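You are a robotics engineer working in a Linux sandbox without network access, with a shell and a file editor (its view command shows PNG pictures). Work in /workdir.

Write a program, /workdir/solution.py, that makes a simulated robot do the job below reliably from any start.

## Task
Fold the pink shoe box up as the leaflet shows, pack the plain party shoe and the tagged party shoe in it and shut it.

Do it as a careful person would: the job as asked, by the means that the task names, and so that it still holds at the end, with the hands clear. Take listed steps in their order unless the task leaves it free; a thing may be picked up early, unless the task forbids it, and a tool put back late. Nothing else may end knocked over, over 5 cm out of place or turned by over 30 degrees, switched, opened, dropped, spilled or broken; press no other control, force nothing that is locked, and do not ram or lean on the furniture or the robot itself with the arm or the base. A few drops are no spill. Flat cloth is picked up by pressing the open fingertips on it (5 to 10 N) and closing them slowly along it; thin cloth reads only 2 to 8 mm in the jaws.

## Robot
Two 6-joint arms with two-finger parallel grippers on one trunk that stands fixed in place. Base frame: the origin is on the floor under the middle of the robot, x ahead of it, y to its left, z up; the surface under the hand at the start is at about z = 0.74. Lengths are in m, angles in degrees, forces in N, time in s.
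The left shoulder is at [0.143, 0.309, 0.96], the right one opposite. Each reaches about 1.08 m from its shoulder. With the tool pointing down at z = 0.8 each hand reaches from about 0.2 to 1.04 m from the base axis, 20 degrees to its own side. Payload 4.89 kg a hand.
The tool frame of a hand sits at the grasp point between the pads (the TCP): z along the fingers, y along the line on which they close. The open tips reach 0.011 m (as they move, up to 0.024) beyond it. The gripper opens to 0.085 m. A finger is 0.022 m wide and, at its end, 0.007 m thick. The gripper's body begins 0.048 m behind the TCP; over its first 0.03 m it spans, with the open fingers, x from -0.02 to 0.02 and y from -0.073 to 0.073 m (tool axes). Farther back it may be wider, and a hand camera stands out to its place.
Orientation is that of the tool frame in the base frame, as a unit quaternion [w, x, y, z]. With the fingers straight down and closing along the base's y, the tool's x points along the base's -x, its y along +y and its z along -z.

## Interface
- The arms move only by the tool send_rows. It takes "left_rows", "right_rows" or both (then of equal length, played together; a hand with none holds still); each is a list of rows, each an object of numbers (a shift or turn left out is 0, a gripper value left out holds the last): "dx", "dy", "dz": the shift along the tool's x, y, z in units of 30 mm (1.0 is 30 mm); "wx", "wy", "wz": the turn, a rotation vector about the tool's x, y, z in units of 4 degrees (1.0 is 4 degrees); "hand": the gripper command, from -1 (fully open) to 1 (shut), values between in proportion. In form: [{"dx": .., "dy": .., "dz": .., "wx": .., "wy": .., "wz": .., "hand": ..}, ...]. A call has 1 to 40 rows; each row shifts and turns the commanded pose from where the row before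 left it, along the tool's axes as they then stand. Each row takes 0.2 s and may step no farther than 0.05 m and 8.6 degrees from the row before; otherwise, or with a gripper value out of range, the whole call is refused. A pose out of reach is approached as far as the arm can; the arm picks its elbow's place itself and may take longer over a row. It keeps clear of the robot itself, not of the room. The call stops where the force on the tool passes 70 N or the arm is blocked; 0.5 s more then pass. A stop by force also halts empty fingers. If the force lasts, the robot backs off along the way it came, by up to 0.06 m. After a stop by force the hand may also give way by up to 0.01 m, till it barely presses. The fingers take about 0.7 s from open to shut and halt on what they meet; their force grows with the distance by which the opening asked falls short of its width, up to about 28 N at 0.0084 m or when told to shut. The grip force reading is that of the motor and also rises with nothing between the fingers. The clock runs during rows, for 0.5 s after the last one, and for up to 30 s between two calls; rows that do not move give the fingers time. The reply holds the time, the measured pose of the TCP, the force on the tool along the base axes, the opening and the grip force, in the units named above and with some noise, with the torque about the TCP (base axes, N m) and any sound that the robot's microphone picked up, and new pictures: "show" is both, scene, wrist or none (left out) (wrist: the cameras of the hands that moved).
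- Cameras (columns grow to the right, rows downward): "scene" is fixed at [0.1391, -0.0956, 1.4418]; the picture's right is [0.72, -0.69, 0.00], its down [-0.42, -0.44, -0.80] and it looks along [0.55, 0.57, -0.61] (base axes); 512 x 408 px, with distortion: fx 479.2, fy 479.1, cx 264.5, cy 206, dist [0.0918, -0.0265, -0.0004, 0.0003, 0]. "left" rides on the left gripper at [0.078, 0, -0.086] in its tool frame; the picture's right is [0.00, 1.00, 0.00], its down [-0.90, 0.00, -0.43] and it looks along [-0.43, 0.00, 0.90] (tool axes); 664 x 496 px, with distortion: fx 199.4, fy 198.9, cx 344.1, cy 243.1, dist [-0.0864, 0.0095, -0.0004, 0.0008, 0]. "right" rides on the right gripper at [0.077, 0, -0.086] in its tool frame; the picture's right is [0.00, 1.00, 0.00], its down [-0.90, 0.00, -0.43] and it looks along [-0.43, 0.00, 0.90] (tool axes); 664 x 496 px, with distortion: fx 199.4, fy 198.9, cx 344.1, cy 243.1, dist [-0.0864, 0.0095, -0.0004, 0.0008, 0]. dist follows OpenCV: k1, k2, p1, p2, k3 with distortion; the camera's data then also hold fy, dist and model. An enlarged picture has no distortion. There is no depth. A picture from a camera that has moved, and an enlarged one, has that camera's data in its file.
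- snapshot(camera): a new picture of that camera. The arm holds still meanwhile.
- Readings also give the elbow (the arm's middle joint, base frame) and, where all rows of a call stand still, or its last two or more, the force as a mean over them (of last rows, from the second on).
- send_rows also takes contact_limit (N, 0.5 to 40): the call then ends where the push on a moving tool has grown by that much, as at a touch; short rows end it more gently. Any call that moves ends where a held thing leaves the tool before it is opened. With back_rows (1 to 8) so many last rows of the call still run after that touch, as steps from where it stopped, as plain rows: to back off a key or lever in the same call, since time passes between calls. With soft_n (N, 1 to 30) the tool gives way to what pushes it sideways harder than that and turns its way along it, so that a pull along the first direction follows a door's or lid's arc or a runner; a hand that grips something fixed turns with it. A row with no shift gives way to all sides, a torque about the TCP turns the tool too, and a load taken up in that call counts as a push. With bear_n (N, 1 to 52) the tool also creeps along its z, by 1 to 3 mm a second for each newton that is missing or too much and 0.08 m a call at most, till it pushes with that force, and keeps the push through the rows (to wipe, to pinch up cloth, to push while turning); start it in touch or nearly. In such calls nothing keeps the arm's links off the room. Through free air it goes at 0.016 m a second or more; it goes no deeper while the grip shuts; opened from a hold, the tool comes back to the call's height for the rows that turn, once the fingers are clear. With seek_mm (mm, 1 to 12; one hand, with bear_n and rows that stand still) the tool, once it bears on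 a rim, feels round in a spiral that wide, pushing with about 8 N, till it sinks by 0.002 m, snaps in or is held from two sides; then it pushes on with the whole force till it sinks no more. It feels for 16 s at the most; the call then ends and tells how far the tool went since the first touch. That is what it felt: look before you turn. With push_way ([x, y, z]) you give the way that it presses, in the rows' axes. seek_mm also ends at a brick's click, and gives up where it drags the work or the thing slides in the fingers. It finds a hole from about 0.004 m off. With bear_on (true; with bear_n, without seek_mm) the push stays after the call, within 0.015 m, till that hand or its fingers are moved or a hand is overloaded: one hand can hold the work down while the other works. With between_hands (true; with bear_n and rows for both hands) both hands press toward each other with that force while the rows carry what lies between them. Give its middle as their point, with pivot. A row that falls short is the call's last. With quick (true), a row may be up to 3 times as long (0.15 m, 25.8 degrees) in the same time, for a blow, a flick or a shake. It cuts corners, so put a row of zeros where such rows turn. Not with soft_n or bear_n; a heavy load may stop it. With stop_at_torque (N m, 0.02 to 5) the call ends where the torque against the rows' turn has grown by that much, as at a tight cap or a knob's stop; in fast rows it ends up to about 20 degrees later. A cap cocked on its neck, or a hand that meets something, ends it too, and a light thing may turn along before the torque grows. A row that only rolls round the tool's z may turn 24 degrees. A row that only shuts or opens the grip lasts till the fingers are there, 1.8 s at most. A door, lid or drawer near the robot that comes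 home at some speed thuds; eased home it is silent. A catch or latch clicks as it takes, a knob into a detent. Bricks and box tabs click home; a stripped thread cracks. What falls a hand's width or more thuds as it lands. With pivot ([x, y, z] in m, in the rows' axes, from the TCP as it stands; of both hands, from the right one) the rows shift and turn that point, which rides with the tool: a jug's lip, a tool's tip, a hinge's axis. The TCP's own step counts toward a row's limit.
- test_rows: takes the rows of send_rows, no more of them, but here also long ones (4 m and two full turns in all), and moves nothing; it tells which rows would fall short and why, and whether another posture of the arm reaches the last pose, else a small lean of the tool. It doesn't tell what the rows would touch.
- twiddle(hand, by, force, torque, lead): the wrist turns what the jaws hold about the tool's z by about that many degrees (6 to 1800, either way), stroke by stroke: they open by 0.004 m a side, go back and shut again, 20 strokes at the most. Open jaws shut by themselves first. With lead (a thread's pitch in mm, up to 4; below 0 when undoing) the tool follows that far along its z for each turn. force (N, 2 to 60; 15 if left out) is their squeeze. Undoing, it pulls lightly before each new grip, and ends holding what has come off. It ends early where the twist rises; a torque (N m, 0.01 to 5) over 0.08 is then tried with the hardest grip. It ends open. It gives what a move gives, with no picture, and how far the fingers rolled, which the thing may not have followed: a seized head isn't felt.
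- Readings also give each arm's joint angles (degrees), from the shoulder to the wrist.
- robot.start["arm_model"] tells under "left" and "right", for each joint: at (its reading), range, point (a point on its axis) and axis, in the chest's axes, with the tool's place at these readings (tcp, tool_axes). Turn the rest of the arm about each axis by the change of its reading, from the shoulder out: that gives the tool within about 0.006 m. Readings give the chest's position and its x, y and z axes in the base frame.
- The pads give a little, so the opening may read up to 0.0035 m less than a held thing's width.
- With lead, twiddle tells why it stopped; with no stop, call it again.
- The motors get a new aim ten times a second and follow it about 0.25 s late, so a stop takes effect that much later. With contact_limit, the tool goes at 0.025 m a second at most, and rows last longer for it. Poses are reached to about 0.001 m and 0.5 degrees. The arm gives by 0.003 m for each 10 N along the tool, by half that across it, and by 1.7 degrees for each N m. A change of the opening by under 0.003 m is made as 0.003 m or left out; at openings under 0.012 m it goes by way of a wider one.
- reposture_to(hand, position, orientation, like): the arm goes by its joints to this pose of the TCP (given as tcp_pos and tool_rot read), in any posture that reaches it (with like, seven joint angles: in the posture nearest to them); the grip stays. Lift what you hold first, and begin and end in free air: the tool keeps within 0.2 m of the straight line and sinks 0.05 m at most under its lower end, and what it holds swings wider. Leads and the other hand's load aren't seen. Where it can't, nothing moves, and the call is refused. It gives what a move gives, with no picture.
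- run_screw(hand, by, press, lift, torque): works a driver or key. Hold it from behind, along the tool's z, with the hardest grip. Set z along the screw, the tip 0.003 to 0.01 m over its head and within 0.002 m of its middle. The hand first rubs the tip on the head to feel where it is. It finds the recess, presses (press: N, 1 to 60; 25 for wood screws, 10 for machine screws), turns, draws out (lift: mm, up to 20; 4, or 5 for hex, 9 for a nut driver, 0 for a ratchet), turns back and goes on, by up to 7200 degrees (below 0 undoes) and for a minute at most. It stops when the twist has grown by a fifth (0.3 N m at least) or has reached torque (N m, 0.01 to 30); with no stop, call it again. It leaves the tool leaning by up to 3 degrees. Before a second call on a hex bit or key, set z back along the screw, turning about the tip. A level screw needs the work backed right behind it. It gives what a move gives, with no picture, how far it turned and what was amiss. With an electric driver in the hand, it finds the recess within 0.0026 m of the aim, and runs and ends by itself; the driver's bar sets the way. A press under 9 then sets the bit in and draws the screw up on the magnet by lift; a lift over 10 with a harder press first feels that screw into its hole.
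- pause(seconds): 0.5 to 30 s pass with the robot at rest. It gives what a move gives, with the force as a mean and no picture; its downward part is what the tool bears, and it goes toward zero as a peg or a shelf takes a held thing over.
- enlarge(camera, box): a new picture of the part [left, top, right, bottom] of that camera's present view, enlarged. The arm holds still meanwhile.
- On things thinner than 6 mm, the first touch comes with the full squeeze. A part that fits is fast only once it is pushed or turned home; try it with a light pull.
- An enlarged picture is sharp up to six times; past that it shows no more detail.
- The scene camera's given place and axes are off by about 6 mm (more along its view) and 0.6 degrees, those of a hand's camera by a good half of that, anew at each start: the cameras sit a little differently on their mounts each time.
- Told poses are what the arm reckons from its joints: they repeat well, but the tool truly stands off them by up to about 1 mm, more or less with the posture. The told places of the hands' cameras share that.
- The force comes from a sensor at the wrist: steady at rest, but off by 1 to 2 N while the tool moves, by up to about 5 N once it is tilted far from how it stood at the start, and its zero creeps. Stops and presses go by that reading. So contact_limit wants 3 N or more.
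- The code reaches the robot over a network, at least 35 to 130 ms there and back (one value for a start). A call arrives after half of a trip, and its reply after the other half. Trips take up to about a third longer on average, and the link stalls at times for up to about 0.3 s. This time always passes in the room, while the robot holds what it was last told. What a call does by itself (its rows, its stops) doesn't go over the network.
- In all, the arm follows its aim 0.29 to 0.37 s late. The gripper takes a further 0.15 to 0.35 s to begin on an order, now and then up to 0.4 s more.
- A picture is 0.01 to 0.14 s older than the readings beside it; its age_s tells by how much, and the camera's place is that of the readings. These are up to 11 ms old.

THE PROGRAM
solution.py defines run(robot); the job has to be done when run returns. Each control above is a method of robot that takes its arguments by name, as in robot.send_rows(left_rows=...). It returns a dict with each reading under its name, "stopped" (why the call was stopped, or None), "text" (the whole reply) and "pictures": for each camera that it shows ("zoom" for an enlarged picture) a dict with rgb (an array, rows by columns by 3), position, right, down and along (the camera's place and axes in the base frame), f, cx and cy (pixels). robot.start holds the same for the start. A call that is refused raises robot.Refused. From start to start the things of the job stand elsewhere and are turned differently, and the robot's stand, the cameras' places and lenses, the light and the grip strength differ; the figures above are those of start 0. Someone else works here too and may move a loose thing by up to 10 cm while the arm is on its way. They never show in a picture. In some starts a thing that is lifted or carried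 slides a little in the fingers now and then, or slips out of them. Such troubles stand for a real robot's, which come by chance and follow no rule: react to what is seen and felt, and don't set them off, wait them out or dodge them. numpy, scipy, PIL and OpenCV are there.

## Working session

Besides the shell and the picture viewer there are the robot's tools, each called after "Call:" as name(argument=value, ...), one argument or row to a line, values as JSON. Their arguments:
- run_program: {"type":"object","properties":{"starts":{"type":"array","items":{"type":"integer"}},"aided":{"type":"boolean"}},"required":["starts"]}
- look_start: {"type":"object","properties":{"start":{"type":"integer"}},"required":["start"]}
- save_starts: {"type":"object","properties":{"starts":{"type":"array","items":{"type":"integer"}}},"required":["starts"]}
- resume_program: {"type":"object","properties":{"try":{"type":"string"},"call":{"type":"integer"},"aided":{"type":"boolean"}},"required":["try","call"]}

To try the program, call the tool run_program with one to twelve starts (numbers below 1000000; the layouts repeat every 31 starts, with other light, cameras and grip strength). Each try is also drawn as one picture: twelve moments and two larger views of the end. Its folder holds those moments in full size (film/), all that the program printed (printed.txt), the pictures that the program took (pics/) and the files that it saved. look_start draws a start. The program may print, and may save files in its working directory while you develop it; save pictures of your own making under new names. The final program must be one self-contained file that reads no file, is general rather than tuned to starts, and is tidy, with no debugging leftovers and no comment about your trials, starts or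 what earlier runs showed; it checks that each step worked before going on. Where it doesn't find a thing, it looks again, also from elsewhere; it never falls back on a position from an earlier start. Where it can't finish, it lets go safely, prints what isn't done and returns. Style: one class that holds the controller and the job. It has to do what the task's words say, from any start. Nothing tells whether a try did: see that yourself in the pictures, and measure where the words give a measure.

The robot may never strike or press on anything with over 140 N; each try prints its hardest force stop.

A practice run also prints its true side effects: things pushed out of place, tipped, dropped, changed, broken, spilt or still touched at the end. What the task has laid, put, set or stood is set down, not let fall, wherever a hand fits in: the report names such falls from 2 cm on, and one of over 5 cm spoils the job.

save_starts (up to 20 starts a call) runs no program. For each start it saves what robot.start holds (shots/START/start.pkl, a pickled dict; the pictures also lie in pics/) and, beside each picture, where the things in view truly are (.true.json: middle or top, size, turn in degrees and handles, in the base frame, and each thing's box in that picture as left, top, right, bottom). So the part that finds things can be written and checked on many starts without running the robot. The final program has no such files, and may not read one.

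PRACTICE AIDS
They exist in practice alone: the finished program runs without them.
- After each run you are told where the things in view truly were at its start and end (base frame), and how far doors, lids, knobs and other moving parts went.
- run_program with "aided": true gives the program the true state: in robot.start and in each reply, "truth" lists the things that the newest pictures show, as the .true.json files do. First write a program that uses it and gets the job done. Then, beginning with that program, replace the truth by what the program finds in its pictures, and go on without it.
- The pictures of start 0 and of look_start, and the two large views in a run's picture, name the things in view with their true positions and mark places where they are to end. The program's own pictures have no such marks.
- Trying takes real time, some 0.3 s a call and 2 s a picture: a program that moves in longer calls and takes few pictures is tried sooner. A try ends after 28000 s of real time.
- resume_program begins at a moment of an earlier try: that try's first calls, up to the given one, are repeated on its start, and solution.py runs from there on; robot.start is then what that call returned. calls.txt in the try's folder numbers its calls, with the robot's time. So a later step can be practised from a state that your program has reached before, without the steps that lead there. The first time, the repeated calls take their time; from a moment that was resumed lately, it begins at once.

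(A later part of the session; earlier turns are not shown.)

Call:
run_program(
  starts=[36,8,9,11,12,13,14,15],
  aided=true,
)

```text
start 36: the program ran to its end; ended at 704 s after 283 calls; force stops 0; side effects: none; picture: runs/064_start36/film.png
truly, at the start (base frame, m): pink shoe box middle [0.692, 0.069, 0.741], turned -155.0 degrees; plain party shoe middle [1.02, 0.09, 0.76], turned -50.0 degrees; pink shoe box inside top [0.694, 0.065, 0.743], turned -155.0 degrees; tagged party shoe middle [0.638, -0.264, 0.76], turned -38.0 degrees; pink shoe box front wall middle [0.65, 0.16, 0.741], turned to 0.0 degrees (shut 90.0, open 0.0); pink shoe box right front ear middle [0.527, 0.102, 0.741], turned to -0.0 degrees (shut 90.0, open 0.0); pink shoe box right lid wing middle [0.667, -0.164, 0.741], turned to 0.0 degrees (shut 90.0, open 0.0); pink shoe box left front ear middle [0.773, 0.216, 0.741], turned to -0.0 degrees (shut 90.0, open 0.0); pink shoe box right back ear middle [0.61, -0.078, 0.741], turned to 0.0 degrees (shut 90.0, open 0.0); pink shoe box right outer wall middle [0.565, 0.01, 0.741], turned to 0.0 degrees (shut 90.0, open 0.0); pink shoe box tuck flap middle [0.816, -0.198, 0.741], turned to -0.0 degrees (shut 90.0, open 0.0); pink shoe box lid middle [0.776, -0.112, 0.741], turned to -0.0 degrees (shut 90.0, open 0.0); pink shoe box right wall top middle [0.533, -0.004, 0.741], turned to 0.0 degrees (shut 90.0, open 0.0); pink shoe box right inner wall middle [0.502, -0.019, 0.741], turned to 0.0 degrees (shut 90.0, open 0.0); steel shank middle [0.557, -0.454, 0.779], turned 135.0 degrees; pink shoe box back wall middle [0.734, -0.022, 0.741], turned to -0.0 degrees (shut 90.0, open 0.0)
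truly, at the end (base frame, m): pink shoe box right wall top middle [0.556, -0.115, 0.805], turned to 86.6 degrees (shut 90.0, open 0.0); pink shoe box left wall top middle [0.636, 0.08, 0.805], turned to 87.4 degrees (shut 90.0, open 0.0); pink shoe box right lid wing middle [0.558, -0.108, 0.78], turned to 88.1 degrees (shut 90.0, open 0.0); pink shoe box left lid wing middle [0.632, 0.074, 0.78], turned to 87.9 degrees (shut 90.0, open 0.0); pink shoe box right outer wall middle [0.555, -0.118, 0.773], turned to 89.6 degrees (shut 90.0, open 0.0); pink shoe box right inner wall middle [0.558, -0.112, 0.774], turned to 93.6 degrees (shut 90.0, open 0.0); pink shoe box left outer wall middle [0.637, 0.083, 0.773], turned to 89.6 degrees (shut 90.0, open 0.0); pink shoe box left inner wall middle [0.635, 0.077, 0.774], turned to 92.9 degrees (shut 90.0, open 0.0); pink shoe box right front ear middle [0.521, -0.1, 0.772], turned to 89.6 degrees (shut 90.0, open 0.0); pink shoe box lid middle [0.596, -0.018, 0.803], turned to 89.7 degrees (shut 90.0, open 0.0); pink shoe box tuck flap middle [0.535, 0.008, 0.774], turned to 89.9 degrees (shut 90.0, open 0.0); pink shoe box front wall middle [0.532, 0.009, 0.773], turned to 89.1 degrees (shut 90.0, open 0.0); pink shoe box back wall middle [0.66, -0.043, 0.773], turned to 91.2 degrees (shut 90.0, open 0.0); steel shank middle [0.557, -0.454, 0.779], turned 135.0 degrees; leather sole middle [0.473, -0.481, 0.782], turned 135.0 degrees; sole rest middle [0.491, -0.463, 0.77], turned 135.0 degrees
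truly, parts that move: pink shoe box front wall turns from 90 (shut) to 0 (open) degrees: 0 at the start, 0 to 152.5 on the way, 89.1 at the end; pink shoe box right front ear turns from 90 (shut) to 0 (open) degrees: -0 at the start, -50.2 to 157.7 on the way, 89.6 at the end; pink shoe box right lid wing turns from 90 (shut) to 0 (open) degrees: 0 at the start, -0.4 to 93.4 on the way, 88.1 at the end; pink shoe box left front ear turns from 90 (shut) to 0 (open) degrees: -0 at the start, -50.2 to 159.8 on the way, 89.6 at the end; pink shoe box right back ear turns from 90 (shut) to 0 (open) degrees: 0 at the start, -60.4 to 153.7 on the way, 89.6 at the end; pink shoe box right outer wall turns from 90 (shut) to 0 (open) degrees: 0 at the start, -0.1 to 90.5 on the way, 89.6 at the end; pink shoe box tuck flap turns from 90 (shut) to 0 (open) degrees: -0 at the start, -0 to 117.9 on the way, 89.9 at the end; pink shoe box lid turns from 90 (shut) to 0 (open) degrees: -0 at the start, -3.4 to 89.7 on the way, 89.7 at the end
DONE

start 8: the program ran to its end; ended at 553 s after 238 calls; force stops 0; side effects: none; picture: runs/064_start8/film.png
truly, at the start (base frame, m): pink shoe box middle [0.699, -0.057, 0.741], turned -118.0 degrees; plain party shoe middle [0.975, 0.04, 0.76], turned -65.0 degrees; pink shoe box inside top [0.703, -0.059, 0.743], turned -118.0 degrees; tagged party shoe middle [0.603, -0.38, 0.76], turned -39.0 degrees; pink shoe box right inner wall middle [0.6, -0.241, 0.741], turned to 0.0 degrees (shut 90.0, open 0.0); pink shoe box right back ear middle [0.722, -0.224, 0.741], turned to 0.0 degrees (shut 90.0, open 0.0); pink shoe box right wall top middle [0.616, -0.211, 0.741], turned to 0.0 degrees (shut 90.0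, open 0.0); pink shoe box right outer wall middle [0.633, -0.181, 0.741], turned to 0.0 degrees (shut 90.0, open 0.0); pink shoe box right lid wing middle [0.819, -0.259, 0.741], turned to 0.0 degrees (shut 90.0, open 0.0); pink shoe box left front ear middle [0.676, 0.11, 0.741], turned to -0.0 degrees (shut 90.0, open 0.0); pink shoe box right front ear middle [0.547, -0.13, 0.741], turned to -0.0 degrees (shut 90.0, open 0.0); pink shoe box left outer wall middle [0.766, 0.066, 0.741], turned to 0.0 degrees (shut 90.0, open 0.0); pink shoe box front wall middle [0.611, -0.01, 0.741], turned to 0.0 degrees (shut 90.0, open 0.0); steel shank middle [0.557, -0.595, 0.779], turned 135.0 degrees; pink shoe box left wall top middle [0.782, 0.097, 0.741], turned to 0.0 degrees (shut 90.0, open 0.0); pink shoe box left inner wall middle [0.798, 0.127, 0.741], turned to 0.0 degrees (shut 90.0, open 0.0)
truly, at the end (base frame, m): pink shoe box middle [0.654, -0.045, 0.741], turned -132.0 degrees; plain party shoe middle [0.975, 0.04, 0.76], turned -65.0 degrees; pink shoe box inside top [0.657, -0.048, 0.743], turned -132.0 degrees; tagged party shoe middle [0.603, -0.38, 0.76], turned -39.0 degrees; pink shoe box right lid wing middle [0.626, -0.182, 0.874], turned to 0.6 degrees (shut 90.0, open 0.0); pink shoe box tuck flap middle [0.707, -0.093, 0.967], turned to 1.1 degrees (shut 90.0, open 0.0); pink shoe box left lid wing middle [0.787, -0.003, 0.874], turned to 0.6 degrees (shut 90.0, open 0.0); pink shoe box right wall top middle [0.584, -0.123, 0.805], turned to 88.7 degrees (shut 90.0, open 0.0); pink shoe box lid middle [0.707, -0.093, 0.872], turned to -0.1 degrees (shut 90.0, open 0.0); pink shoe box left wall top middle [0.725, 0.033, 0.804], turned to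 92.2 degrees (shut 90.0, open 0.0); pink shoe box right outer wall middle [0.582, -0.126, 0.773], turned to 89.6 degrees (shut 90.0, open 0.0); pink shoe box right inner wall middle [0.586, -0.121, 0.774], turned to 90.6 degrees (shut 90.0, open 0.0); pink shoe box left outer wall middle [0.727, 0.035, 0.773], turned to 89.6 degrees (shut 90.0, open 0.0); pink shoe box left inner wall middle [0.722, 0.03, 0.773], turned to 87.2 degrees (shut 90.0, open 0.0); pink shoe box front wall middle [0.603, 0.001, 0.773], turned to 89.9 degrees (shut 90.0, open 0.0); pink shoe box back wall middle [0.706, -0.092, 0.773], turned to 89.4 degrees (shut 90.0, open 0.0)
truly, parts that move: pink shoe box right inner wall turns from 90 (shut) to 0 (open) degrees: 0 at the start, 0 to 128 on the way, 90.6 at the end; pink shoe box right back ear turns from 90 (shut) to 0 (open) degrees: 0 at the start, -63.9 to 156.1 on the way, 89.6 at the end; pink shoe box right wall top turns from 90 (shut) to 0 (open) degrees: 0 at the start, 0 to 90.4 on the way, 88.7 at the end; pink shoe box right outer wall turns from 90 (shut) to 0 (open) degrees: 0 at the start, -0.1 to 90.5 on the way, 89.6 at the end; pink shoe box right lid wing turns from 90 (shut) to 0 (open) degrees: 0 at the start, 0 to 2.2 on the way, 0.6 at the end; pink shoe box left front ear turns from 90 (shut) to 0 (open) degrees: -0 at the start, -50.9 to 159.8 on the way, 89.6 at the end; pink shoe box right front ear turns from 90 (shut) to 0 (open) degrees: -0 at the start, -50.9 to 155.7 on the way, 89.6 at the end; pink shoe box left outer wall turns from 90 (shut) to 0 (open) degrees: 0 at the start, 0 to 90.6 on the way, 89.6 at the end
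[133] pressed 2 |r [ 36 -101 11] F[-1 -3 4] w9.5 STOP in row 5 (right hand): the held thing left the tool; the commanded pose is now the measured one
[207] HALTED |l [131 301 130] F[-1 3 -1] w80.9 STOP in row 8 (left hand): the arm was blocked; the commanded pose is now the measured one
[215] HALTED |l [131 300 124] F[-1 3 -1] w80.2 STOP in row 8 (left hand): the arm was blocked; the commanded pose is now the measured one
[217] |l [133 299 165] F[-1 3 -1] w70.4 STOP in row 4 (left hand): the arm was blocked; the commanded pose is now the measured one
[225] HALTED |l [132 286 116] F[-2 3 -1] w80.2 STOP in row 2 (left hand): the arm was blocked; the commanded pose is now the measured one
[233] HALTED |l [130 300 129] F[-2 3 -1] w80.2 STOP in row 8 (left hand): the arm was blocked; the commanded pose is now the measured one
[235] |l [132 287 204] F[-2 4 -1] w70.4 STOP in row 4 (left hand): the arm was blocked; the commanded pose is now the measured one
FAILED a shoe is not in the box

start 9: the program ran to its end; ended at 8 s after 4 calls; force stops 0; side effects: none; picture: runs/064_start9/film.png
truly, at the start (base frame, m): pink shoe box middle [0.675, -0.14, 0.742], turned -149.0 degrees; plain party shoe middle [0.974, -0.115, 0.76], turned -48.0 degrees; pink shoe box inside top [0.677, -0.143, 0.743], turned -149.0 degrees; tagged party shoe middle [0.6, -0.448, 0.76], turned -38.0 degrees; pink shoe box front wall middle [0.623, -0.054, 0.742], turned to 0.0 degrees (shut 90.0, open 0.0); pink shoe box left front ear middle [0.74, 0.016, 0.742], turned to -0.0 degrees (shut 90.0, open 0.0); pink shoe box right lid wing middle [0.676, -0.374, 0.742], turned to 0.0 degrees (shut 90.0, open 0.0); pink shoe box right front ear middle [0.507, -0.125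, 0.742], turned to 0.0 degrees (shut 90.0, open 0.0); pink shoe box right back ear middle [0.61, -0.295, 0.742], turned to 0.0 degrees (shut 90.0, open 0.0); steel shank middle [0.557, -0.666, 0.779], turned 135.0 degrees; pink shoe box right inner wall middle [0.496, -0.248, 0.742], turned to 0.0 degrees (shut 90.0, open 0.0); pink shoe box right wall top middle [0.525, -0.23, 0.742], turned to 0.0 degrees (shut 90.0, open 0.0); pink shoe box lid middle [0.778, -0.31, 0.742], turned to -0.0 degrees (shut 90.0, open 0.0); pink shoe box left outer wall middle [0.794, -0.067, 0.742], turned to -0.0 degrees (shut 90.0, open 0.0); pink shoe box right outer wall middle [0.555, -0.212, 0.742], turned to 0.0 degrees (shut 90.0, open 0.0); pink shoe box tuck flap middle [0.827, -0.392, 0.741], turned to 0.0 degrees (shut 90.0, open 0.0)
truly, at the end (base frame, m): pink shoe box middle [0.675, -0.14, 0.742], turned -149.0 degrees; plain party shoe middle [0.974, -0.115, 0.76], turned -48.0 degrees; pink shoe box inside top [0.677, -0.143, 0.743], turned -149.0 degrees; tagged party shoe middle [0.6, -0.448, 0.76], turned -38.0 degrees; pink shoe box left back ear middle [0.842, -0.154, 0.742], turned to 0.0 degrees (shut 90.0, open 0.0); pink shoe box back wall middle [0.727, -0.226, 0.742], turned to -0.0 degrees (shut 90.0, open 0.0); pink shoe box left outer wall middle [0.794, -0.067, 0.742], turned to -0.0 degrees (shut 90.0, open 0.0); pink shoe box left wall top middle [0.824, -0.049, 0.742], turned to -0.0 degrees (shut 90.0, open 0.0); pink shoe box left lid wing middle [0.882, -0.249, 0.742], turned to 0.0 degrees (shut 90.0, open 0.0); pink shoe box left inner wall middle [0.854, -0.031, 0.742], turned to 0.0 degrees (shut 90.0, open 0.0); pink shoe box lid middle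 [0.778, -0.31, 0.742], turned to -0.0 degrees (shut 90.0, open 0.0); pink shoe box left front ear middle [0.74, 0.016, 0.742], turned to -0.0 degrees (shut 90.0, open 0.0); pink shoe box front wall middle [0.623, -0.054, 0.742], turned to 0.0 degrees (shut 90.0, open 0.0); pink shoe box right wall top middle [0.525, -0.23, 0.742], turned to 0.0 degrees (shut 90.0, open 0.0); pink shoe box right outer wall middle [0.555, -0.212, 0.742], turned to 0.0 degrees (shut 90.0, open 0.0); pink shoe box right inner wall middle [0.496, -0.248, 0.742], turned to 0.0 degrees (shut 90.0, open 0.0)
truly, parts that move: pink shoe box front wall turns from 90 (shut) to 0 (open) degrees: 0 at the start, 0 to 0 on the way, 0 at the end; pink shoe box left front ear turns from 90 (shut) to 0 (open) degrees: -0 at the start, -0 to -0 on the way, -0 at the end; pink shoe box right lid wing turns from 90 (shut) to 0 (open) degrees: 0 at the start, 0 to 0 on the way, 0 at the end; pink shoe box right front ear turns from 90 (shut) to 0 (open) degrees: 0 at the start, 0 to 0 on the way, 0 at the end; pink shoe box right back ear turns from 90 (shut) to 0 (open) degrees: 0 at the start, 0 to 0 on the way, 0 at the end; pink shoe box right inner wall turns from 90 (shut) to 0 (open) degrees: 0 at the start, 0 to 0 on the way, 0 at the end; pink shoe box right wall top turns from 90 (shut) to 0 (open) degrees: 0 at the start, 0 to 0 on the way, 0 at the end; pink shoe box lid turns from 90 (shut) to 0 (open) degrees: -0 at the start, -0 to -0 on the way, -0 at the end
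[4] HALTED |l [ 67 77 206] F[-0 1 -0] w0.0 ## left hand out of reach, approached as far as the arm can: row 6 (row 6: joint 3 at its end (1 is at the shoulder); short by 0.008 m and 1.0 degrees)
FAILED a pose is out of reach

start 11: the program ran to its end; ended at 727 s after 308 calls; force stops 0; side effects: none; picture: runs/064_start11/film.png
truly, at the start (base frame, m): pink shoe box middle [0.534, -0.047, 0.741], turned -116.0 degrees; plain party shoe middle [0.893, 0.076, 0.76], turned -81.0 degrees; pink shoe box inside top [0.538, -0.049, 0.743], turned -116.0 degrees; tagged party shoe middle [0.428, -0.311, 0.76], turned -46.0 degrees; pink shoe box left inner wall middle [0.627, 0.141, 0.741], turned to 0.0 degrees (shut 90.0, open 0.0); pink shoe box left wall top middle [0.612, 0.11, 0.741], turned to 0.0 degrees (shut 90.0, open 0.0); pink shoe box left outer wall middle [0.596, 0.079, 0.741], turned to 0.0 degrees (shut 90.0, open 0.0); pink shoe box left back ear middle [0.683, 0.031, 0.741], turned to 0.0 degrees (shut 90.0, open 0.0); pink shoe box left front ear middle [0.505, 0.119, 0.741], turned to -0.0 degrees (shut 90.0, open 0.0); pink shoe box left lid wing middle [0.768, -0.028, 0.741], turned to 0.0 degrees (shut 90.0, open 0.0); steel shank middle [0.451, -0.56, 0.779], turned 135.0 degrees; pink shoe box right inner wall middle [0.442, -0.235, 0.741], turned to 0.0 degrees (shut 90.0, open 0.0); pink shoe box right back ear middle [0.563, -0.213, 0.741], turned to 0.0 degrees (shut 90.0, open 0.0); pink shoe box back wall middle [0.625, -0.091, 0.741], turned to -0.0 degrees (shut 90.0, open 0.0); pink shoe box front wall middle [0.444, -0.003, 0.741], turned to 0.0 degrees (shut 90.0, open 0.0); pink shoe box right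 wall top middle [0.457, -0.204, 0.741], turned to 0.0 degrees (shut 90.0, open 0.0)
truly, at the end (base frame, m): pink shoe box middle [0.594, -0.017, 0.741], turned -114.0 degrees; pink shoe box right wall top middle [0.552, -0.113, 0.805], turned to 83.3 degrees (shut 90.0, open 0.0); pink shoe box left wall top middle [0.636, 0.08, 0.805], turned to 84.2 degrees (shut 90.0, open 0.0); pink shoe box right lid wing middle [0.554, -0.106, 0.779], turned to 88.8 degrees (shut 90.0, open 0.0); pink shoe box right outer wall middle [0.55, -0.116, 0.773], turned to 89.6 degrees (shut 90.0, open 0.0); pink shoe box right inner wall middle [0.553, -0.11, 0.774], turned to 96.2 degrees (shut 90.0, open 0.0); pink shoe box left lid wing middle [0.632, 0.073, 0.779], turned to 87.9 degrees (shut 90.0, open 0.0); pink shoe box left outer wall middle [0.637, 0.083, 0.773], turned to 89.6 degrees (shut 90.0, open 0.0); pink shoe box left inner wall middle [0.635, 0.077, 0.774], turned to 96.2 degrees (shut 90.0, open 0.0); pink shoe box lid middle [0.594, -0.017, 0.803], turned to 90.2 degrees (shut 90.0, open 0.0); pink shoe box tuck flap middle [0.533, 0.01, 0.773], turned to 89.4 degrees (shut 90.0, open 0.0); pink shoe box front wall middle [0.53, 0.011, 0.773], turned to 89.1 degrees (shut 90.0, open 0.0); pink shoe box back wall middle [0.656, -0.044, 0.773], turned to 91.2 degrees (shut 90.0, open 0.0)
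truly, parts that move: pink shoe box left inner wall turns from 90 (shut) to 0 (open) degrees: 0 at the start, 0 to 130.5 on the way, 96.2 at the end; pink shoe box left wall top turns from 90 (shut) to 0 (open) degrees: 0 at the start, -0.8 to 88.8 on the way, 84.2 at the end; pink shoe box left outer wall turns from 90 (shut) to 0 (open) degrees: 0 at the start, 0 to 90.6 on the way, 89.6 at the end; pink shoe box left back ear turns from 90 (shut) to 0 (open) degrees: 0 at the start, -58.2 to 157.4 on the way, 89.6 at the end; pink shoe box left front ear turns from 90 (shut) to 0 (open) degrees: -0 at the start, -50.9 to 159.6 on the way, 89.6 at the end; pink shoe box left lid wing turns from 90 (shut) to 0 (open) degrees: 0 at the start, -0.3 to 94.9 on the way, 87.9 at the end; pink shoe box right inner wall turns from 90 (shut) to 0 (open) degrees: 0 at the start, 0 to 125.5 on the way, 96.2 at the end; pink shoe box right back ear turns from 90 (shut) to 0 (open) degrees: 0 at the start, -58.2 to 153.8 on the way, 89.6 at the end
[209] HALTED |l [ 73 254 29] F[0 1 0] w33.6 STOP in row 5 (left hand): the held thing left the tool; the commanded pose is now the measured one
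DONE

start 12: the program ran to its end; ended at 261 s after 92 calls; force stops 0; side effects: none; picture: runs/064_start12/film.png
truly, at the start (base frame, m): pink shoe box middle [0.664, 0.011, 0.741], turned -156.0 degrees; plain party shoe middle [1.017, -0.013, 0.76], turned -18.0 degrees; pink shoe box inside top [0.666, 0.007, 0.743], turned -156.0 degrees; tagged party shoe middle [0.543, -0.284, 0.76], turned -48.0 degrees; pink shoe box front wall middle [0.624, 0.103, 0.741], turned to 0.0 degrees (shut 90.0, open 0.0); pink shoe box right front ear middle [0.5, 0.047, 0.741], turned to -0.0 degrees (shut 90.0, open 0.0); steel shank middle [0.557, -0.524, 0.779], turned 135.0 degrees; leather sole middle [0.473, -0.552, 0.782], turned 135.0 degrees; pink shoe box right lid wing middle [0.635, -0.222, 0.741], turned to 0.0 degrees (shut 90.0, open 0.0); pink shoe box left front ear middle [0.748, 0.157, 0.741], turned to -0.0 degrees (shut 90.0, open 0.0); pink shoe box right outer wall middle [0.536, -0.046, 0.741], turned to 0.0 degrees (shut 90.0, open 0.0); sole rest middle [0.491, -0.534, 0.77], turned 135.0 degrees; pink shoe box tuck flap middle [0.783, -0.259, 0.741], turned to -0.0 degrees (shut 90.0, open 0.0); pink shoe box right wall top middle [0.504, -0.06, 0.741], turned to 0.0 degrees (shut 90.0, open 0.0); pink shoe box right inner wall middle [0.473, -0.074, 0.741], turned to 0.0 degrees (shut 90.0, open 0.0); pink shoe box lid middle [0.745, -0.172, 0.741], turned to -0.0 degrees (shut 90.0, open 0.0)
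truly, at the end (base frame, m): pink shoe box middle [0.662, 0.01, 0.741], turned -156.0 degrees; plain party shoe middle [1.017, -0.013, 0.76], turned -18.0 degrees; pink shoe box inside top [0.663, 0.006, 0.743], turned -156.0 degrees; tagged party shoe middle [0.543, -0.284, 0.76], turned -48.0 degrees; pink shoe box right wall top middle [0.502, -0.061, 0.742], turned to -0.0 degrees (shut 90.0, open 0.0); pink shoe box left wall top middle [0.821, 0.081, 0.742], turned to -0.0 degrees (shut 90.0, open 0.0); pink shoe box right outer wall middle [0.534, -0.047, 0.742], turned to 0.2 degrees (shut 90.0, open 0.0); pink shoe box left inner wall middle [0.853, 0.095, 0.742], turned to -0.0 degrees (shut 90.0, open 0.0); pink shoe box left outer wall middle [0.789, 0.067, 0.742], turned to 0.0 degrees (shut 90.0, open 0.0); pink shoe box right inner wall middle [0.47, -0.075, 0.742], turned to -0.0 degrees (shut 90.0, open 0.0); pink shoe box left front ear middle [0.745, 0.156, 0.742], turned to 0.1 degrees (shut 90.0, open 0.0); pink shoe box right back ear middle [0.578, -0.136, 0.742], turned to 0.1 degrees (shut 90.0, open 0.0); pink shoe box right front ear middle [0.497, 0.045, 0.742], turned to 0.0 degrees (shut 90.0, open 0.0); pink shoe box left back ear middle [0.826, -0.025, 0.742], turned to 0.0 degrees (shut 90.0, open 0.0); pink shoe box front wall middle [0.621, 0.102, 0.742], turned to 0.1 degrees (shut 90.0, open 0.0); pink shoe box back wall middle [0.703, -0.082, 0.742], turned to 0.0 degrees (shut 90.0, open 0.0)
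truly, parts that move: pink shoe box front wall turns from 90 (shut) to 0 (open) degrees: 0 at the start, 0 to 0.1 on the way, 0.1 at the end; pink shoe box right front ear turns from 90 (shut) to 0 (open) degrees: -0 at the start, -0 to -0 on the way, 0 at the end; pink shoe box right lid wing turns from 90 (shut) to 0 (open) degrees: 0 at the start, 0 to 0 on the way, 0 at the end; pink shoe box left front ear turns from 90 (shut) to 0 (open) degrees: -0 at the start, -0 to 0.2 on the way, 0.1 at the end; pink shoe box right outer wall turns from 90 (shut) to 0 (open) degrees: 0 at the start, 0 to 0.2 on the way, 0.2 at the end; pink shoe box tuck flap turns from 90 (shut) to 0 (open) degrees: -0 at the start, -0 to -0 on the way, -0 at the end; pink shoe box right wall top turns from 90 (shut) to 0 (open) degrees: 0 at the start, 0 to 0 on the way, -0 at the end; pink shoe box right inner wall turns from 90 (shut) to 0 (open) degrees: 0 at the start, 0 to 0 on the way, -0 at the end
[38] RETRY the front wall does not stand
[59] RETRY the front wall does not stand
[92] RETRY the front wall does not stand
FAILED the front wall does not stand

start 13: the program ran to its end; ended at 704 s after 294 calls; force stops 0; side effects: none; picture: runs/064_start13/film.png
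truly, at the start (base frame, m): pink shoe box middle [0.664, -0.038, 0.741], turned -149.0 degrees; plain party shoe middle [0.977, -0.06, 0.76], turned -42.0 degrees; pink shoe box inside top [0.666, -0.042, 0.743], turned -149.0 degrees; tagged party shoe middle [0.592, -0.371, 0.76], turned -30.0 degrees; pink shoe box left front ear middle [0.73, 0.117, 0.741], turned to -0.0 degrees (shut 90.0, open 0.0); pink shoe box front wall middle [0.613, 0.048, 0.741], turned to 0.0 degrees (shut 90.0, open 0.0); pink shoe box left outer wall middle [0.784, 0.034, 0.741], turned to 0.0 degrees (shut 90.0, open 0.0); pink shoe box left wall top middle [0.814, 0.052, 0.741], turned to 0.0 degrees (shut 90.0, open 0.0); pink shoe box left inner wall middle [0.844, 0.069, 0.741], turned to 0.0 degrees (shut 90.0, open 0.0); steel shank middle [0.522, -0.56, 0.779], turned 135.0 degrees; pink shoe box right lid wing middle [0.664, -0.273, 0.741], turned to 0.0 degrees (shut 90.0, open 0.0); pink shoe box right back ear middle [0.598, -0.193, 0.741], turned to 0.0 degrees (shut 90.0, open 0.0); pink shoe box right front ear middle [0.496, -0.023, 0.741], turned to -0.0 degrees (shut 90.0, open 0.0); leather sole middle [0.438, -0.587, 0.782], turned 135.0 degrees; pink shoe box right inner wall middle [0.484, -0.145, 0.741], turned to 0.0 degrees (shut 90.0, open 0.0); sole rest middle [0.456, -0.569, 0.77], turned 135.0 degrees
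truly, at the end (base frame, m): pink shoe box middle [0.63, -0.023, 0.741], turned -115.0 degrees; pink shoe box right wall top middle [0.586, -0.119, 0.805], turned to 84.3 degrees (shut 90.0, open 0.0); pink shoe box left wall top middle [0.674, 0.072, 0.805], turned to 83.6 degrees (shut 90.0, open 0.0); pink shoe box right lid wing middle [0.588, -0.112, 0.779], turned to 88.6 degrees (shut 90.0, open 0.0); pink shoe box left lid wing middle [0.67, 0.066, 0.779], turned to 88.0 degrees (shut 90.0, open 0.0); pink shoe box right outer wall middle [0.585, -0.122, 0.773], turned to 89.6 degrees (shut 90.0, open 0.0); pink shoe box right inner wall middle [0.588, -0.116, 0.774], turned to 95.4 degrees (shut 90.0, open 0.0); pink shoe box left outer wall middle [0.675, 0.075, 0.773], turned to 89.6 degrees (shut 90.0, open 0.0); pink shoe box left inner wall middle [0.672, 0.069, 0.774], turned to 96.6 degrees (shut 90.0, open 0.0); pink shoe box lid middle [0.63, -0.023, 0.803], turned to 90.3 degrees (shut 90.0, open 0.0); pink shoe box tuck flap middle [0.57, 0.004, 0.773], turned to 89.3 degrees (shut 90.0, open 0.0); pink shoe box front wall middle [0.567, 0.006, 0.773], turned to 89.1 degrees (shut 90.0, open 0.0); pink shoe box back wall middle [0.692, -0.052, 0.773], turned to 91.2 degrees (shut 90.0, open 0.0)
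truly, parts that move: pink shoe box left front ear turns from 90 (shut) to 0 (open) degrees: -0 at the start, -50.2 to 159.3 on the way, 89.6 at the end; pink shoe box front wall turns from 90 (shut) to 0 (open) degrees: 0 at the start, 0 to 152.4 on the way, 89.1 at the end; pink shoe box left outer wall turns from 90 (shut) to 0 (open) degrees: 0 at the start, -0.1 to 90.5 on the way, 89.6 at the end; pink shoe box left wall top turns from 90 (shut) to 0 (open) degrees: 0 at the start, -0.7 to 87.9 on the way, 83.6 at the end; pink shoe box left inner wall turns from 90 (shut) to 0 (open) degrees: 0 at the start, 0 to 131.3 on the way, 96.6 at the end; pink shoe box right lid wing turns from 90 (shut) to 0 (open) degrees: 0 at the start, -0.6 to 94.7 on the way, 88.6 at the end; pink shoe box right back ear turns from 90 (shut) to 0 (open) degrees: 0 at the start, -65 to 155.7 on the way, 89.6 at the end; pink shoe box right front ear turns from 90 (shut) to 0 (open) degrees: -0 at the start, -50.2 to 154.4 on the way, 89.6 at the end
DONE

start 14: the program ran to its end; ended at 735 s after 306 calls; force stops 1, the hardest at 70 N; side effects: none; picture: runs/064_start14/film.png
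truly, at the start (base frame, m): pink shoe box middle [0.704, 0.084, 0.741], turned -143.0 degrees; plain party shoe middle [1.001, 0.085, 0.76], turned -48.0 degrees; pink shoe box inside top [0.707, 0.081, 0.743], turned -143.0 degrees; tagged party shoe middle [0.63, -0.249, 0.76], turned -35.0 degrees; pink shoe box front wall middle [0.644, 0.165, 0.741], turned to 0.0 degrees (shut 90.0, open 0.0); pink shoe box left front ear middle [0.754, 0.245, 0.741], turned to -0.0 degrees (shut 90.0, open 0.0); pink shoe box right lid wing middle [0.728, -0.149, 0.741], turned to 0.0 degrees (shut 90.0, open 0.0); pink shoe box right back ear middle [0.654, -0.077, 0.741], turned to 0.0 degrees (shut 90.0, open 0.0); pink shoe box right front ear middle [0.536, 0.083, 0.741], turned to -0.0 degrees (shut 90.0, open 0.0); pink shoe box right inner wall middle [0.536, -0.041, 0.741], turned to 0.0 degrees (shut 90.0, open 0.0); pink shoe box right wall top middle [0.564, -0.02, 0.741], turned to 0.0 degrees (shut 90.0, open 0.0); pink shoe box left outer wall middle [0.816, 0.168, 0.741], turned to 0.0 degrees (shut 90.0, open 0.0); pink shoe box right outer wall middle [0.592, 0.001, 0.741], turned to 0.0 degrees (shut 90.0, open 0.0); pink shoe box left wall top middle [0.844, 0.189, 0.741], turned to 0.0 degrees (shut 90.0, open 0.0); pink shoe box left inner wall middle [0.872, 0.209, 0.741], turned to 0.0 degrees (shut 90.0, open 0.0); steel shank middle [0.522, -0.489, 0.779], turned 135.0 degrees
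truly, at the end (base frame, m): pink shoe box right wall top middle [0.554, -0.114, 0.805], turned to 87.7 degrees (shut 90.0, open 0.0); pink shoe box left wall top middle [0.633, 0.081, 0.805], turned to 86.8 degrees (shut 90.0, open 0.0); pink shoe box right lid wing middle [0.556, -0.106, 0.779], turned to 88.6 degrees (shut 90.0, open 0.0); pink shoe box left lid wing middle [0.629, 0.075, 0.779], turned to 87.9 degrees (shut 90.0, open 0.0); pink shoe box right outer wall middle [0.553, -0.117, 0.773], turned to 89.6 degrees (shut 90.0, open 0.0); pink shoe box right inner wall middle [0.556, -0.111, 0.774], turned to 92.0 degrees (shut 90.0, open 0.0); pink shoe box left outer wall middle [0.634, 0.084, 0.773], turned to 89.6 degrees (shut 90.0, open 0.0); pink shoe box left inner wall middle [0.632, 0.078, 0.774], turned to 93.5 degrees (shut 90.0, open 0.0); pink shoe box lid middle [0.594, -0.016, 0.803], turned to 90.2 degrees (shut 90.0, open 0.0); pink shoe box tuck flap middle [0.532, 0.009, 0.773], turned to 89.5 degrees (shut 90.0, open 0.0); pink shoe box front wall middle [0.529, 0.01, 0.773], turned to 89.1 degrees (shut 90.0, open 0.0); pink shoe box back wall middle [0.657, -0.042, 0.773], turned to 91.2 degrees (shut 90.0, open 0.0); steel shank middle [0.522, -0.489, 0.779], turned 135.0 degrees; leather sole middle [0.438, -0.516, 0.782], turned 135.0 degrees; sole rest middle [0.456, -0.499, 0.77], turned 135.0 degrees
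truly, parts that move: pink shoe box front wall turns from 90 (shut) to 0 (open) degrees: 0 at the start, 0 to 153.2 on the way, 89.1 at the end; pink shoe box left front ear turns from 90 (shut) to 0 (open) degrees: -0 at the start, -53 to 159.5 on the way, 89.6 at the end; pink shoe box right lid wing turns from 90 (shut) to 0 (open) degrees: 0 at the start, 0 to 95.7 on the way, 88.6 at the end; pink shoe box right back ear turns from 90 (shut) to 0 (open) degrees: 0 at the start, -61.3 to 150 on the way, 89.6 at the end; pink shoe box right front ear turns from 90 (shut) to 0 (open) degrees: -0 at the start, -53 to 158 on the way, 89.6 at the end; pink shoe box right inner wall turns from 90 (shut) to 0 (open) degrees: 0 at the start, 0 to 123.1 on the way, 92 at the end; pink shoe box right wall top turns from 90 (shut) to 0 (open) degrees: 0 at the start, -0.1 to 91.8 on the way, 87.7 at the end; pink shoe box left outer wall turns from 90 (shut) to 0 (open) degrees: 0 at the start, -0.1 to 90.6 on the way, 89.6 at the end
[108] HALTED |l [-3 43 5] F[-1 -0 4] w0.0 err[3 3 0] |r [ -4 -246 4] F[-0 -0 0] w0.0 STOP in row 8 (left hand): the force on the tool passed its limit at 70 N (the readings are from after the stop); t
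[119] RETRY the right wall is not locked
DONE

start 15: the program ran to its end; ended at 686 s after 291 calls; force stops 3, the hardest at 84 N; side effects: shoebox on the floor; picture: runs/064_start15/film.png
truly, at the start (base frame, m): pink shoe box middle [0.63, 0.035, 0.741], turned -120.0 degrees; plain party shoe middle [0.991, 0.069, 0.76], turned -43.0 degrees; pink shoe box inside top [0.633, 0.033, 0.743], turned -120.0 degrees; tagged party shoe middle [0.577, -0.283, 0.76], turned -68.0 degrees; steel shank middle [0.522, -0.489, 0.779], turned 135.0 degrees; pink shoe box left front ear middle [0.613, 0.202, 0.741], turned to -0.0 degrees (shut 90.0, open 0.0); pink shoe box front wall middle [0.543, 0.085, 0.741], turned to 0.0 degrees (shut 90.0, open 0.0); leather sole middle [0.438, -0.516, 0.782], turned 135.0 degrees; pink shoe box right lid wing middle [0.742, -0.171, 0.741], turned to 0.0 degrees (shut 90.0, open 0.0); pink shoe box left outer wall middle [0.7, 0.155, 0.741], turned to 0.0 degrees (shut 90.0, open 0.0); pink shoe box right back ear middle [0.646, -0.133, 0.741], turned to 0.0 degrees (shut 90.0, open 0.0); pink shoe box right inner wall middle [0.524, -0.146, 0.741], turned to 0.0 degrees (shut 90.0, open 0.0); pink shoe box left wall top middle [0.718, 0.186, 0.741], turned to 0.0 degrees (shut 90.0, open 0.0); sole rest middle [0.456, -0.499, 0.77], turned 135.0 degrees; pink shoe box left inner wall middle [0.735, 0.215, 0.741], turned to 0.0 degrees (shut 90.0, open 0.0); pink shoe box right wall top middle [0.541, -0.116, 0.741], turned to 0.0 degrees (shut 90.0, open 0.0)
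truly, at the end (base frame, m): pink shoe box middle [0.499, 0.215, 0.001], turned -39.0 degrees; plain party shoe middle [0.508, 0.237, 0.023], turned -35.0 degrees; pink shoe box inside top [0.502, 0.218, 0.003], turned -39.0 degrees; tagged party shoe middle [0.49, 0.183, 0.023], turned 132.0 degrees; leaflet middle [0.957, -0.301, 0.873], turned -134.0 degrees
truly, parts that move: pink shoe box left front ear turns from 90 (shut) to 0 (open) degrees: -0 at the start, -43 to 160.2 on the way, 89.6 at the end; pink shoe box front wall turns from 90 (shut) to 0 (open) degrees: 0 at the start, 0 to 150.5 on the way, 89.7 at the end; pink shoe box right lid wing turns from 90 (shut) to 0 (open) degrees: 0 at the start, -7.6 to 6.6 on the way, 6.6 at the end; pink shoe box left outer wall turns from 90 (shut) to 0 (open) degrees: 0 at the start, 0 to 90.6 on the way, 89.6 at the end; pink shoe box right back ear turns from 90 (shut) to 0 (open) degrees: 0 at the start, -58.7 to 152.6 on the way, 89.6 at the end; pink shoe box right inner wall turns from 90 (shut) to 0 (open) degrees: 0 at the start, -0.2 to 124.3 on the way, 85.7 at the end; pink shoe box left wall top turns from 90 (shut) to 0 (open) degrees: 0 at the start, -0.8 to 91.3 on the way, 86 at the end; pink shoe box left inner wall turns from 90 (shut) to 0 (open) degrees: 0 at the start, 0 to 132.5 on the way, 90.9 at the end
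[240] HALTED |r [-29 -2 59] F[-1 -1 4] w45.1 STOP in row 9 (right hand): the force on the tool passed its limit at 70 N (the readings are from after the stop); the commanded pose is now the measured o
[261] HALTED |r [ -12 -242 46] F[ 0 0 -0] w0.0 STOP in row 12 (right hand): the held thing left the tool; the commanded pose is now the measured one
[286] HALTED STOP in row 15 (right hand): the force on the tool passed its limit at 70 N (the readings are from after the stop); the commanded pose is now the measured one
[289] STOP in row 3 (right hand): the force on the tool passed its limit at 84 N (the readings are from after the stop); the commanded pose is now the measured one ## right hand out of reach, approach
FAILED a shoe is not in the box
```

```bash
cd /workdir; grep -v "^    " runs/064_start12/log.txt | cut -c1-150; sed -n '/=== left_side/,$p' runs/064_start15/log.txt | grep -v "^    " | cut -c1-170; grep -B3 -A8 HALTED runs/064_start14/log.txt | cut -c1-200; grep -h lifted runs/06[34]*/log.txt | awk '{printf "%s; ", $0}'
```

```text
[17] look 1272/1300 min0.95 d[ 3.7 -0.4] ERR[-0.9 1.6] -0.3
[17] shoe 1.67 [165.5 315.1 0. ] 45 ERRplain[2.8 1.7 0. ] -3 t0
[17] shoe 1.20 [ 278.2 -206.6 0. ] -178 ERRtagge[60.8 5.7 0. ] 164 t0
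=== calibrate [17] t=36
[20] look 273/291 min0.92 d[ 0.5 -1.1] ERR[-0.4 0.5] -0.1
lifted 30.2 [-1.1  0.5 -0.6] centre 6.7 low -4.3
[33] front bent |l [-23 30 22] F[ 0 -0 -0] w0.0 |r [ 50 -39 3] F[ 2 -7 40] w0.0
[38] look 362/370 min0.97 d[-0.4 0.2] ERR[-1.2 1.8] -0.3 F=1(0) RFE=-15(0)
[38] RETRY the front wall does not stand
[41] look 272/293 min0.92 d[ 0.9 -1.6] ERR[-0.3 0.2] -0.1
lifted 27.1 [-0.8 -0.4  0.4] centre 6.8 low -4.4
[54] front bent |l [-23 30 21] F[ 1 0 -0] w0.0 |r [ 50 -38 3] F[ 1 -6 39] w0.0
[59] look 378/385 min0.97 d[ 0.1 -0.2] ERR[-1.1 1.6] -0.2 F=1(0) RFE=-25(0)
[59] RETRY the front wall does not stand
[62] look 272/288 min0.93 d[ 0.5 -1.6] ERR[-0.6 0. ] -0.0
lifted 28.5 [-0.4 -0.1  0.3] centre 5.8 low -4.4
lifted 29.9 [-0.1  0.  -0.4] centre 6.3 low -4.7
lifted 30.3 [-1.1 -0.2  0. ] centre 6.2 low -4.4
[87] front bent |l [-23 30 21] F[ 0 -0 0] w0.0 |r [ 50 -38 3] F[ 1 -5 40] w0.0
[92] look 358/367 min0.97 d[-0.2 -2.4] ERR[-1.5 1.4] -0.2 F=2(0) RFE=-41(0)
[92] RETRY the front wall does not stand
FAILED the front wall does not stand
=== failed [92] t=260
=== left_side [190] t=489
arrange (620, 0, -42) [595.5  12.9 -21.7] -83.6 -> [652.5  33.9 -42. ] -1.8
[193] look 387/510 min0.68 d[4.1 0.6] ERR[ 4. -0.6] 0.4
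[201] look 637/752 min0.84 d[-0.2 2. ] ERR[-1.4 -0.5] 0.6
arrange (620, 0, -42) [653.7  35.6 -41.4] -2.0 -> [650.7  35.6 -42.2] -1.8
[203] shoe 1.80 [229.7 250.5 0. ] -3 ERRplain[-1.4 0.8 0. ] -1 t0
[205] shoe 1.68 [231.1 250.4 0. ] -4 ERRplain[0.1 0.8 0. ] -2 t0
[207] fetched |l [225 251 18] F[ 0 -2 0] w41.6
[211] down |l [-4 7 21] F[-1 -1 3] w41.6
[216] look 639/735 min0.85 d[0.3 0.1] ERR[-1.1 -0.4] 0.6
[216] shoe 1.20 [-3.3 1.2 2.6] -91 ERRplain[ 0.4 3.4 -0.4] -2 t0
[219] look 277/315 min0.85 d[-0. 0.5] ERR[-1.1 0.2] 0.3
[221] spread |l [-17 -1 19] F[-3 0 5] w62.7
[226] look 604/689 min0.85 d[ 7.1 -2.7] ERR[-0.2 -0.5] 0.5
[226] shoe 1.26 [34.3 4.7 2.6] -85 ERRplain[ 0.1 -0. -0.4] -4 t0
[228] shoe 1.68 [38.5 14.4 0. ] -81 ERRplain[-8.9 5.6 -3. ] 1 t0
[230] shoe 0.72 [-55.1 76.4 0. ] 71
[232] shoe 1.57 [ 150.1 -282.9 0. ] -25 ERRtagge[-1.8 0.5 0. ] 0 t0
[234] shoe 1.68 [ 149.4 -282.1 0. ] -25 ERRtagge[-2.7 0.9 0. ] 1 t0
[236] fetched |r [ 142 -278 18] F[0 0 0] w44.0
[240] HALTED |r [-29 -2 59] F[-1 -1 4] w45.1 STOP in row 9 (right hand): the force on the tool passed its limit at 70 N (the readings are from after the stop); the comman
[245] look 524/702 min0.73 d[-12.9 71.6] ERR[-1.3 -0.9] 0.9
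[245] shoe 0.59 [-33.2 -76.4 2.6] 93 ERRplain[ 71.5 -77.4 -0.4] 175 t0 ERRtagge[-17.9 -6.7 -40.4] 14 t30
[247] shoe 1.68 [38.1 14.3 0. ] -82 ERRplain[-8.2 6. -3. ] 0 t0 ERRtagge[ 84.7 -59.6 -43. ] -161 t30
[249] shoe 0.15 [-122.9 27.3 0. ] -75 ERRtagge[-50.2 78. -38. ] -159 t26
[251] shoe 1.59 [ 222. -310.7 0. ] -108
[253] shoe 1.13 [ 200.4 -501.7 0. ] -136
[255] shoe 1.25 [ 119.8 -194.1 0. ] 102 ERRplain[ 12.5 -45.5 -3. ] 175 t0 ERRtagge[ 10.2 -12.2 -34. ] 13 t23
[257] shoe 1.32 [ 165.6 -158.2 0. ] -71 ERRplain[-8.3 8.8 -3. ] 2 t0 ERRtagge[ 46.7 -57.4 -34. ] -160 t23
[259] fetched |r [ 164 -150 27] F[-3 -1 19] w53.9 err[0 1 8]
[261] HALTED |r [ -12 -242 46] F[ 0 0 -0] w0.0 STOP in row 12 (right hand): the held thing left the tool; the commanded pose is now the measured one
[266] look 46/54 min0.00 d[476.3 -40.8] ERR[464.2 243.5] -80.5
[266] look 46/479 min0.07 d[ 30.1 -214.3] ERR[18. 70.] -68.4 L=-57(6)
[270] look 12/12 min0.00 d[511.8 -59.2] ERR[499.7 225.1] -61.6
[270] look 502/682 min0.56 d[ 13.1 -283.4] ERR[1. 1.] 0.4
[270] shoe -0.51 [ 68.3 271.5 2.6] -48
[272] shoe 1.83 [13.1 7.3 0. ] -75 ERRplain[-3.6 4.4 -3. ] 3 t0 ERRtagge[ 31.2 -52.5 -34. ] -161 t23
[274] shoe 1.54 [ 1.8 123.2 0. ] -67 ERRplain[ 0.3 1.5 -3. ] -3 t0 ERRtagge[ 21.4 -52.2 -3. ] -171 t0
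[276] shoe 1.54 [-30.4 239.9 0. ] -71 ERRplain[-5.8 -8.8 -3. ] -12 t0 ERRtagge[ 24.2 -41.7 -3. ] 180 t0
[278] shoe 1.58 [-44.3 328.7 0. ] -63 ERRplain[14.2 -6.5 2. ] -4 t6 ERRtagge[ 5.1 -47.4 3. ] -172 t6
[280] fetched |r [-48 336 15] F[-0 0 -0] w0.0 ## heard: thud, thud, thud
[285] look 49/75 min0.00 d[ 366.8 -147.1] ERR[ 420. -513.3] -92.8
[285] look 116/136 min0.00 d[ 377.6 -232.7] ERR[ 430.9 -598.9] -5.9
[285] shoe -0.34 [-142.4 437.4 2.6] -95
[286] HALTED STOP in row 15 (right hand): the force on the tool passed its limit at 70 N (the readings are from after the stop); the commanded pose is now the measured on
[289] STOP in row 3 (right hand): the force on the tool passed its limit at 84 N (the readings are from after the stop); the commanded pose is now the measured one ## rig
[291] look 144/173 min0.71 d[-1.9 7.2] ERR[-129.5 -719.5] -6.5
[291] shoe 0.40 [-48.5 -53.4 2.6] -91
FAILED a shoe is not in the box
=== failed [291] t=686
[96] look 357/370 min0.96 d[1.2 0.7] ERR[-1. -1.3] -0.2 RBE=92(89)
[99] ear |l [-3 41 5] F[-8 -4 40] w0.0 |r [-40 -66 24] F[ 0 -1 1] w0.0
[102] look 357/382 min0.93 d[0.9 0.2] ERR[-0.2 -1.1] -0.5 RFE=99(94)
[108] HALTED |l [-3 43 5] F[-1 -0 4] w0.0 err[3 3 0] |r [ -4 -246 4] F[-0 -0 0] w0.0 STOP in row 8 (left hand): the force on the tool passed its limit at 70 N (the readings are from after the stop); t
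    t_force: [-0.3, -0.3, 0.4] | right_ft_torque: [0.04, -0.03, -0.01] | right_gripper_width: 0.0 | right_gripper_force: 19.0 | right_joint angles: [20.2, 24.3, 0.0, 124.7, 148.3, 90.0, -25.2] | right
[117] look 672/887 min0.74 d[0.3 3.7] ERR[-1.3 -0.2] 0.4 RFE=102(94) RO=15(0)
[119] look 777/825 min0.93 d[ 0.2 -0.3] ERR[-1.1 -0.5] 0.5 RI=6(1) RO=-1(0) RT=-0(1)
[119] RETRY the right wall is not locked
[122] look 494/609 min0.78 d[-0.3 2.4] ERR[-1.3 1.9] 0.5
[126] look 363/390 min0.93 d[ 0.7 -0.2] ERR[-0.4 -0.8] 0.4
lifted 13.9 [ 0.  -3.2  0.5] centre -1.7 low -0.4
[144] pressed 2 |r [ 35 -102 11] F[ 2 -7 40] w9.5
lifted 18.5 [-16.5  -0.2  13.2] centre -0.2 low -0.5; lifted 16.7 [-0.7 -2.4  0.9] centre 0.4 low -0.4; lifted 15.8 [-0.1  2.4  0.5] centre 0.4 low -0.6; lifted 17.1 [-17.8  -1.3  13.8] centre -0.6 low -0.5; lifted 18.0 [-18.    0.4  12.5] centre -0.1 low -1.3; lifted 15.4 [-0.6 -6.4 11. ] centre 0.6 low -0.1; lifted 14.1 [0.3 2.7 1.6] centre 1.0 low -1.4; lifted 16.9 [-18.6   1.1  13.3] centre 0.3 low -0.4; lifted 15.1 [-0.  -6.6 11.1] centre 1.1 low -0.3; lifted 16.5 [-1.5  6.3 11.1] centre 0.2 low -0.4; lifted 17.5 [-11.9   0.1   7.1] centre -1.2 low -0.9; lifted 14.7 [-0.5 -7.9 12.7] centre 0.7 low -0.2; lifted 14.2 [-0.5  2.4  1.7] centre -1.1 low -1.4; lifted 30.2 [-1.1  0.5 -0.6] centre 6.7 low -4.3; lifted 27.1 [-0.8 -0.4  0.4] centre 6.8 low -4.4; lifted 28.5 [-0.4 -0.1  0.3] centre 5.8 low -4.4; lifted 29.9 [-0.1  0.  -0.4] centre 6.3 low -4.7; lifted 30.3 [-1.1 -0.2  0. ] centre 6.2 low -4.4; lifted 18.5 [-16.2  -0.2  11.7] centre -0.8 low -0.5; lifted 16.3 [-0.4 -2.2  0.1] centre 1.0 low -0.1; lifted 13.7 [-0.2  2.   1. ] centre -0.2 low -0.6; lifted 20.0 [-18.4  -0.3  13.8] centre -1.3 low -0.6; lifted 13.9 [ 0.  -3.2  0.5] centre -1.7 low -0.4; lifted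 14.6 [1.1 2.1 0. ] centre 0.1 low -0.6; lifted 18.5 [-17.5   2.   12.7] centre -1.3 low -0.7; lifted 14.7 [-0.  -2.6  0.2] centre -1.0 low -0.2; lifted 15.6 [-0.1  2.6  0.6] centre 0.4 low -1.0; lifted 16.6 [-17.1   0.4  12.9] centre -0.3 low -1.3; lifted 15.9 [-0.7 -7.5 12.6] centre 0.4 low -0.4; lifted 15.7 [-0.8  7.3 14.1] centre -0.8 low -1.2; lifted 17.3 [-16.3   1.6  11.1] centre -2.2 low 0.2; lifted 16.3 [-1.9 -6.9 11.5] centre 0.5 low -0.7; lifted 15.6 [0.  2.4 1. ] centre -0.0 low -0.0; 
```

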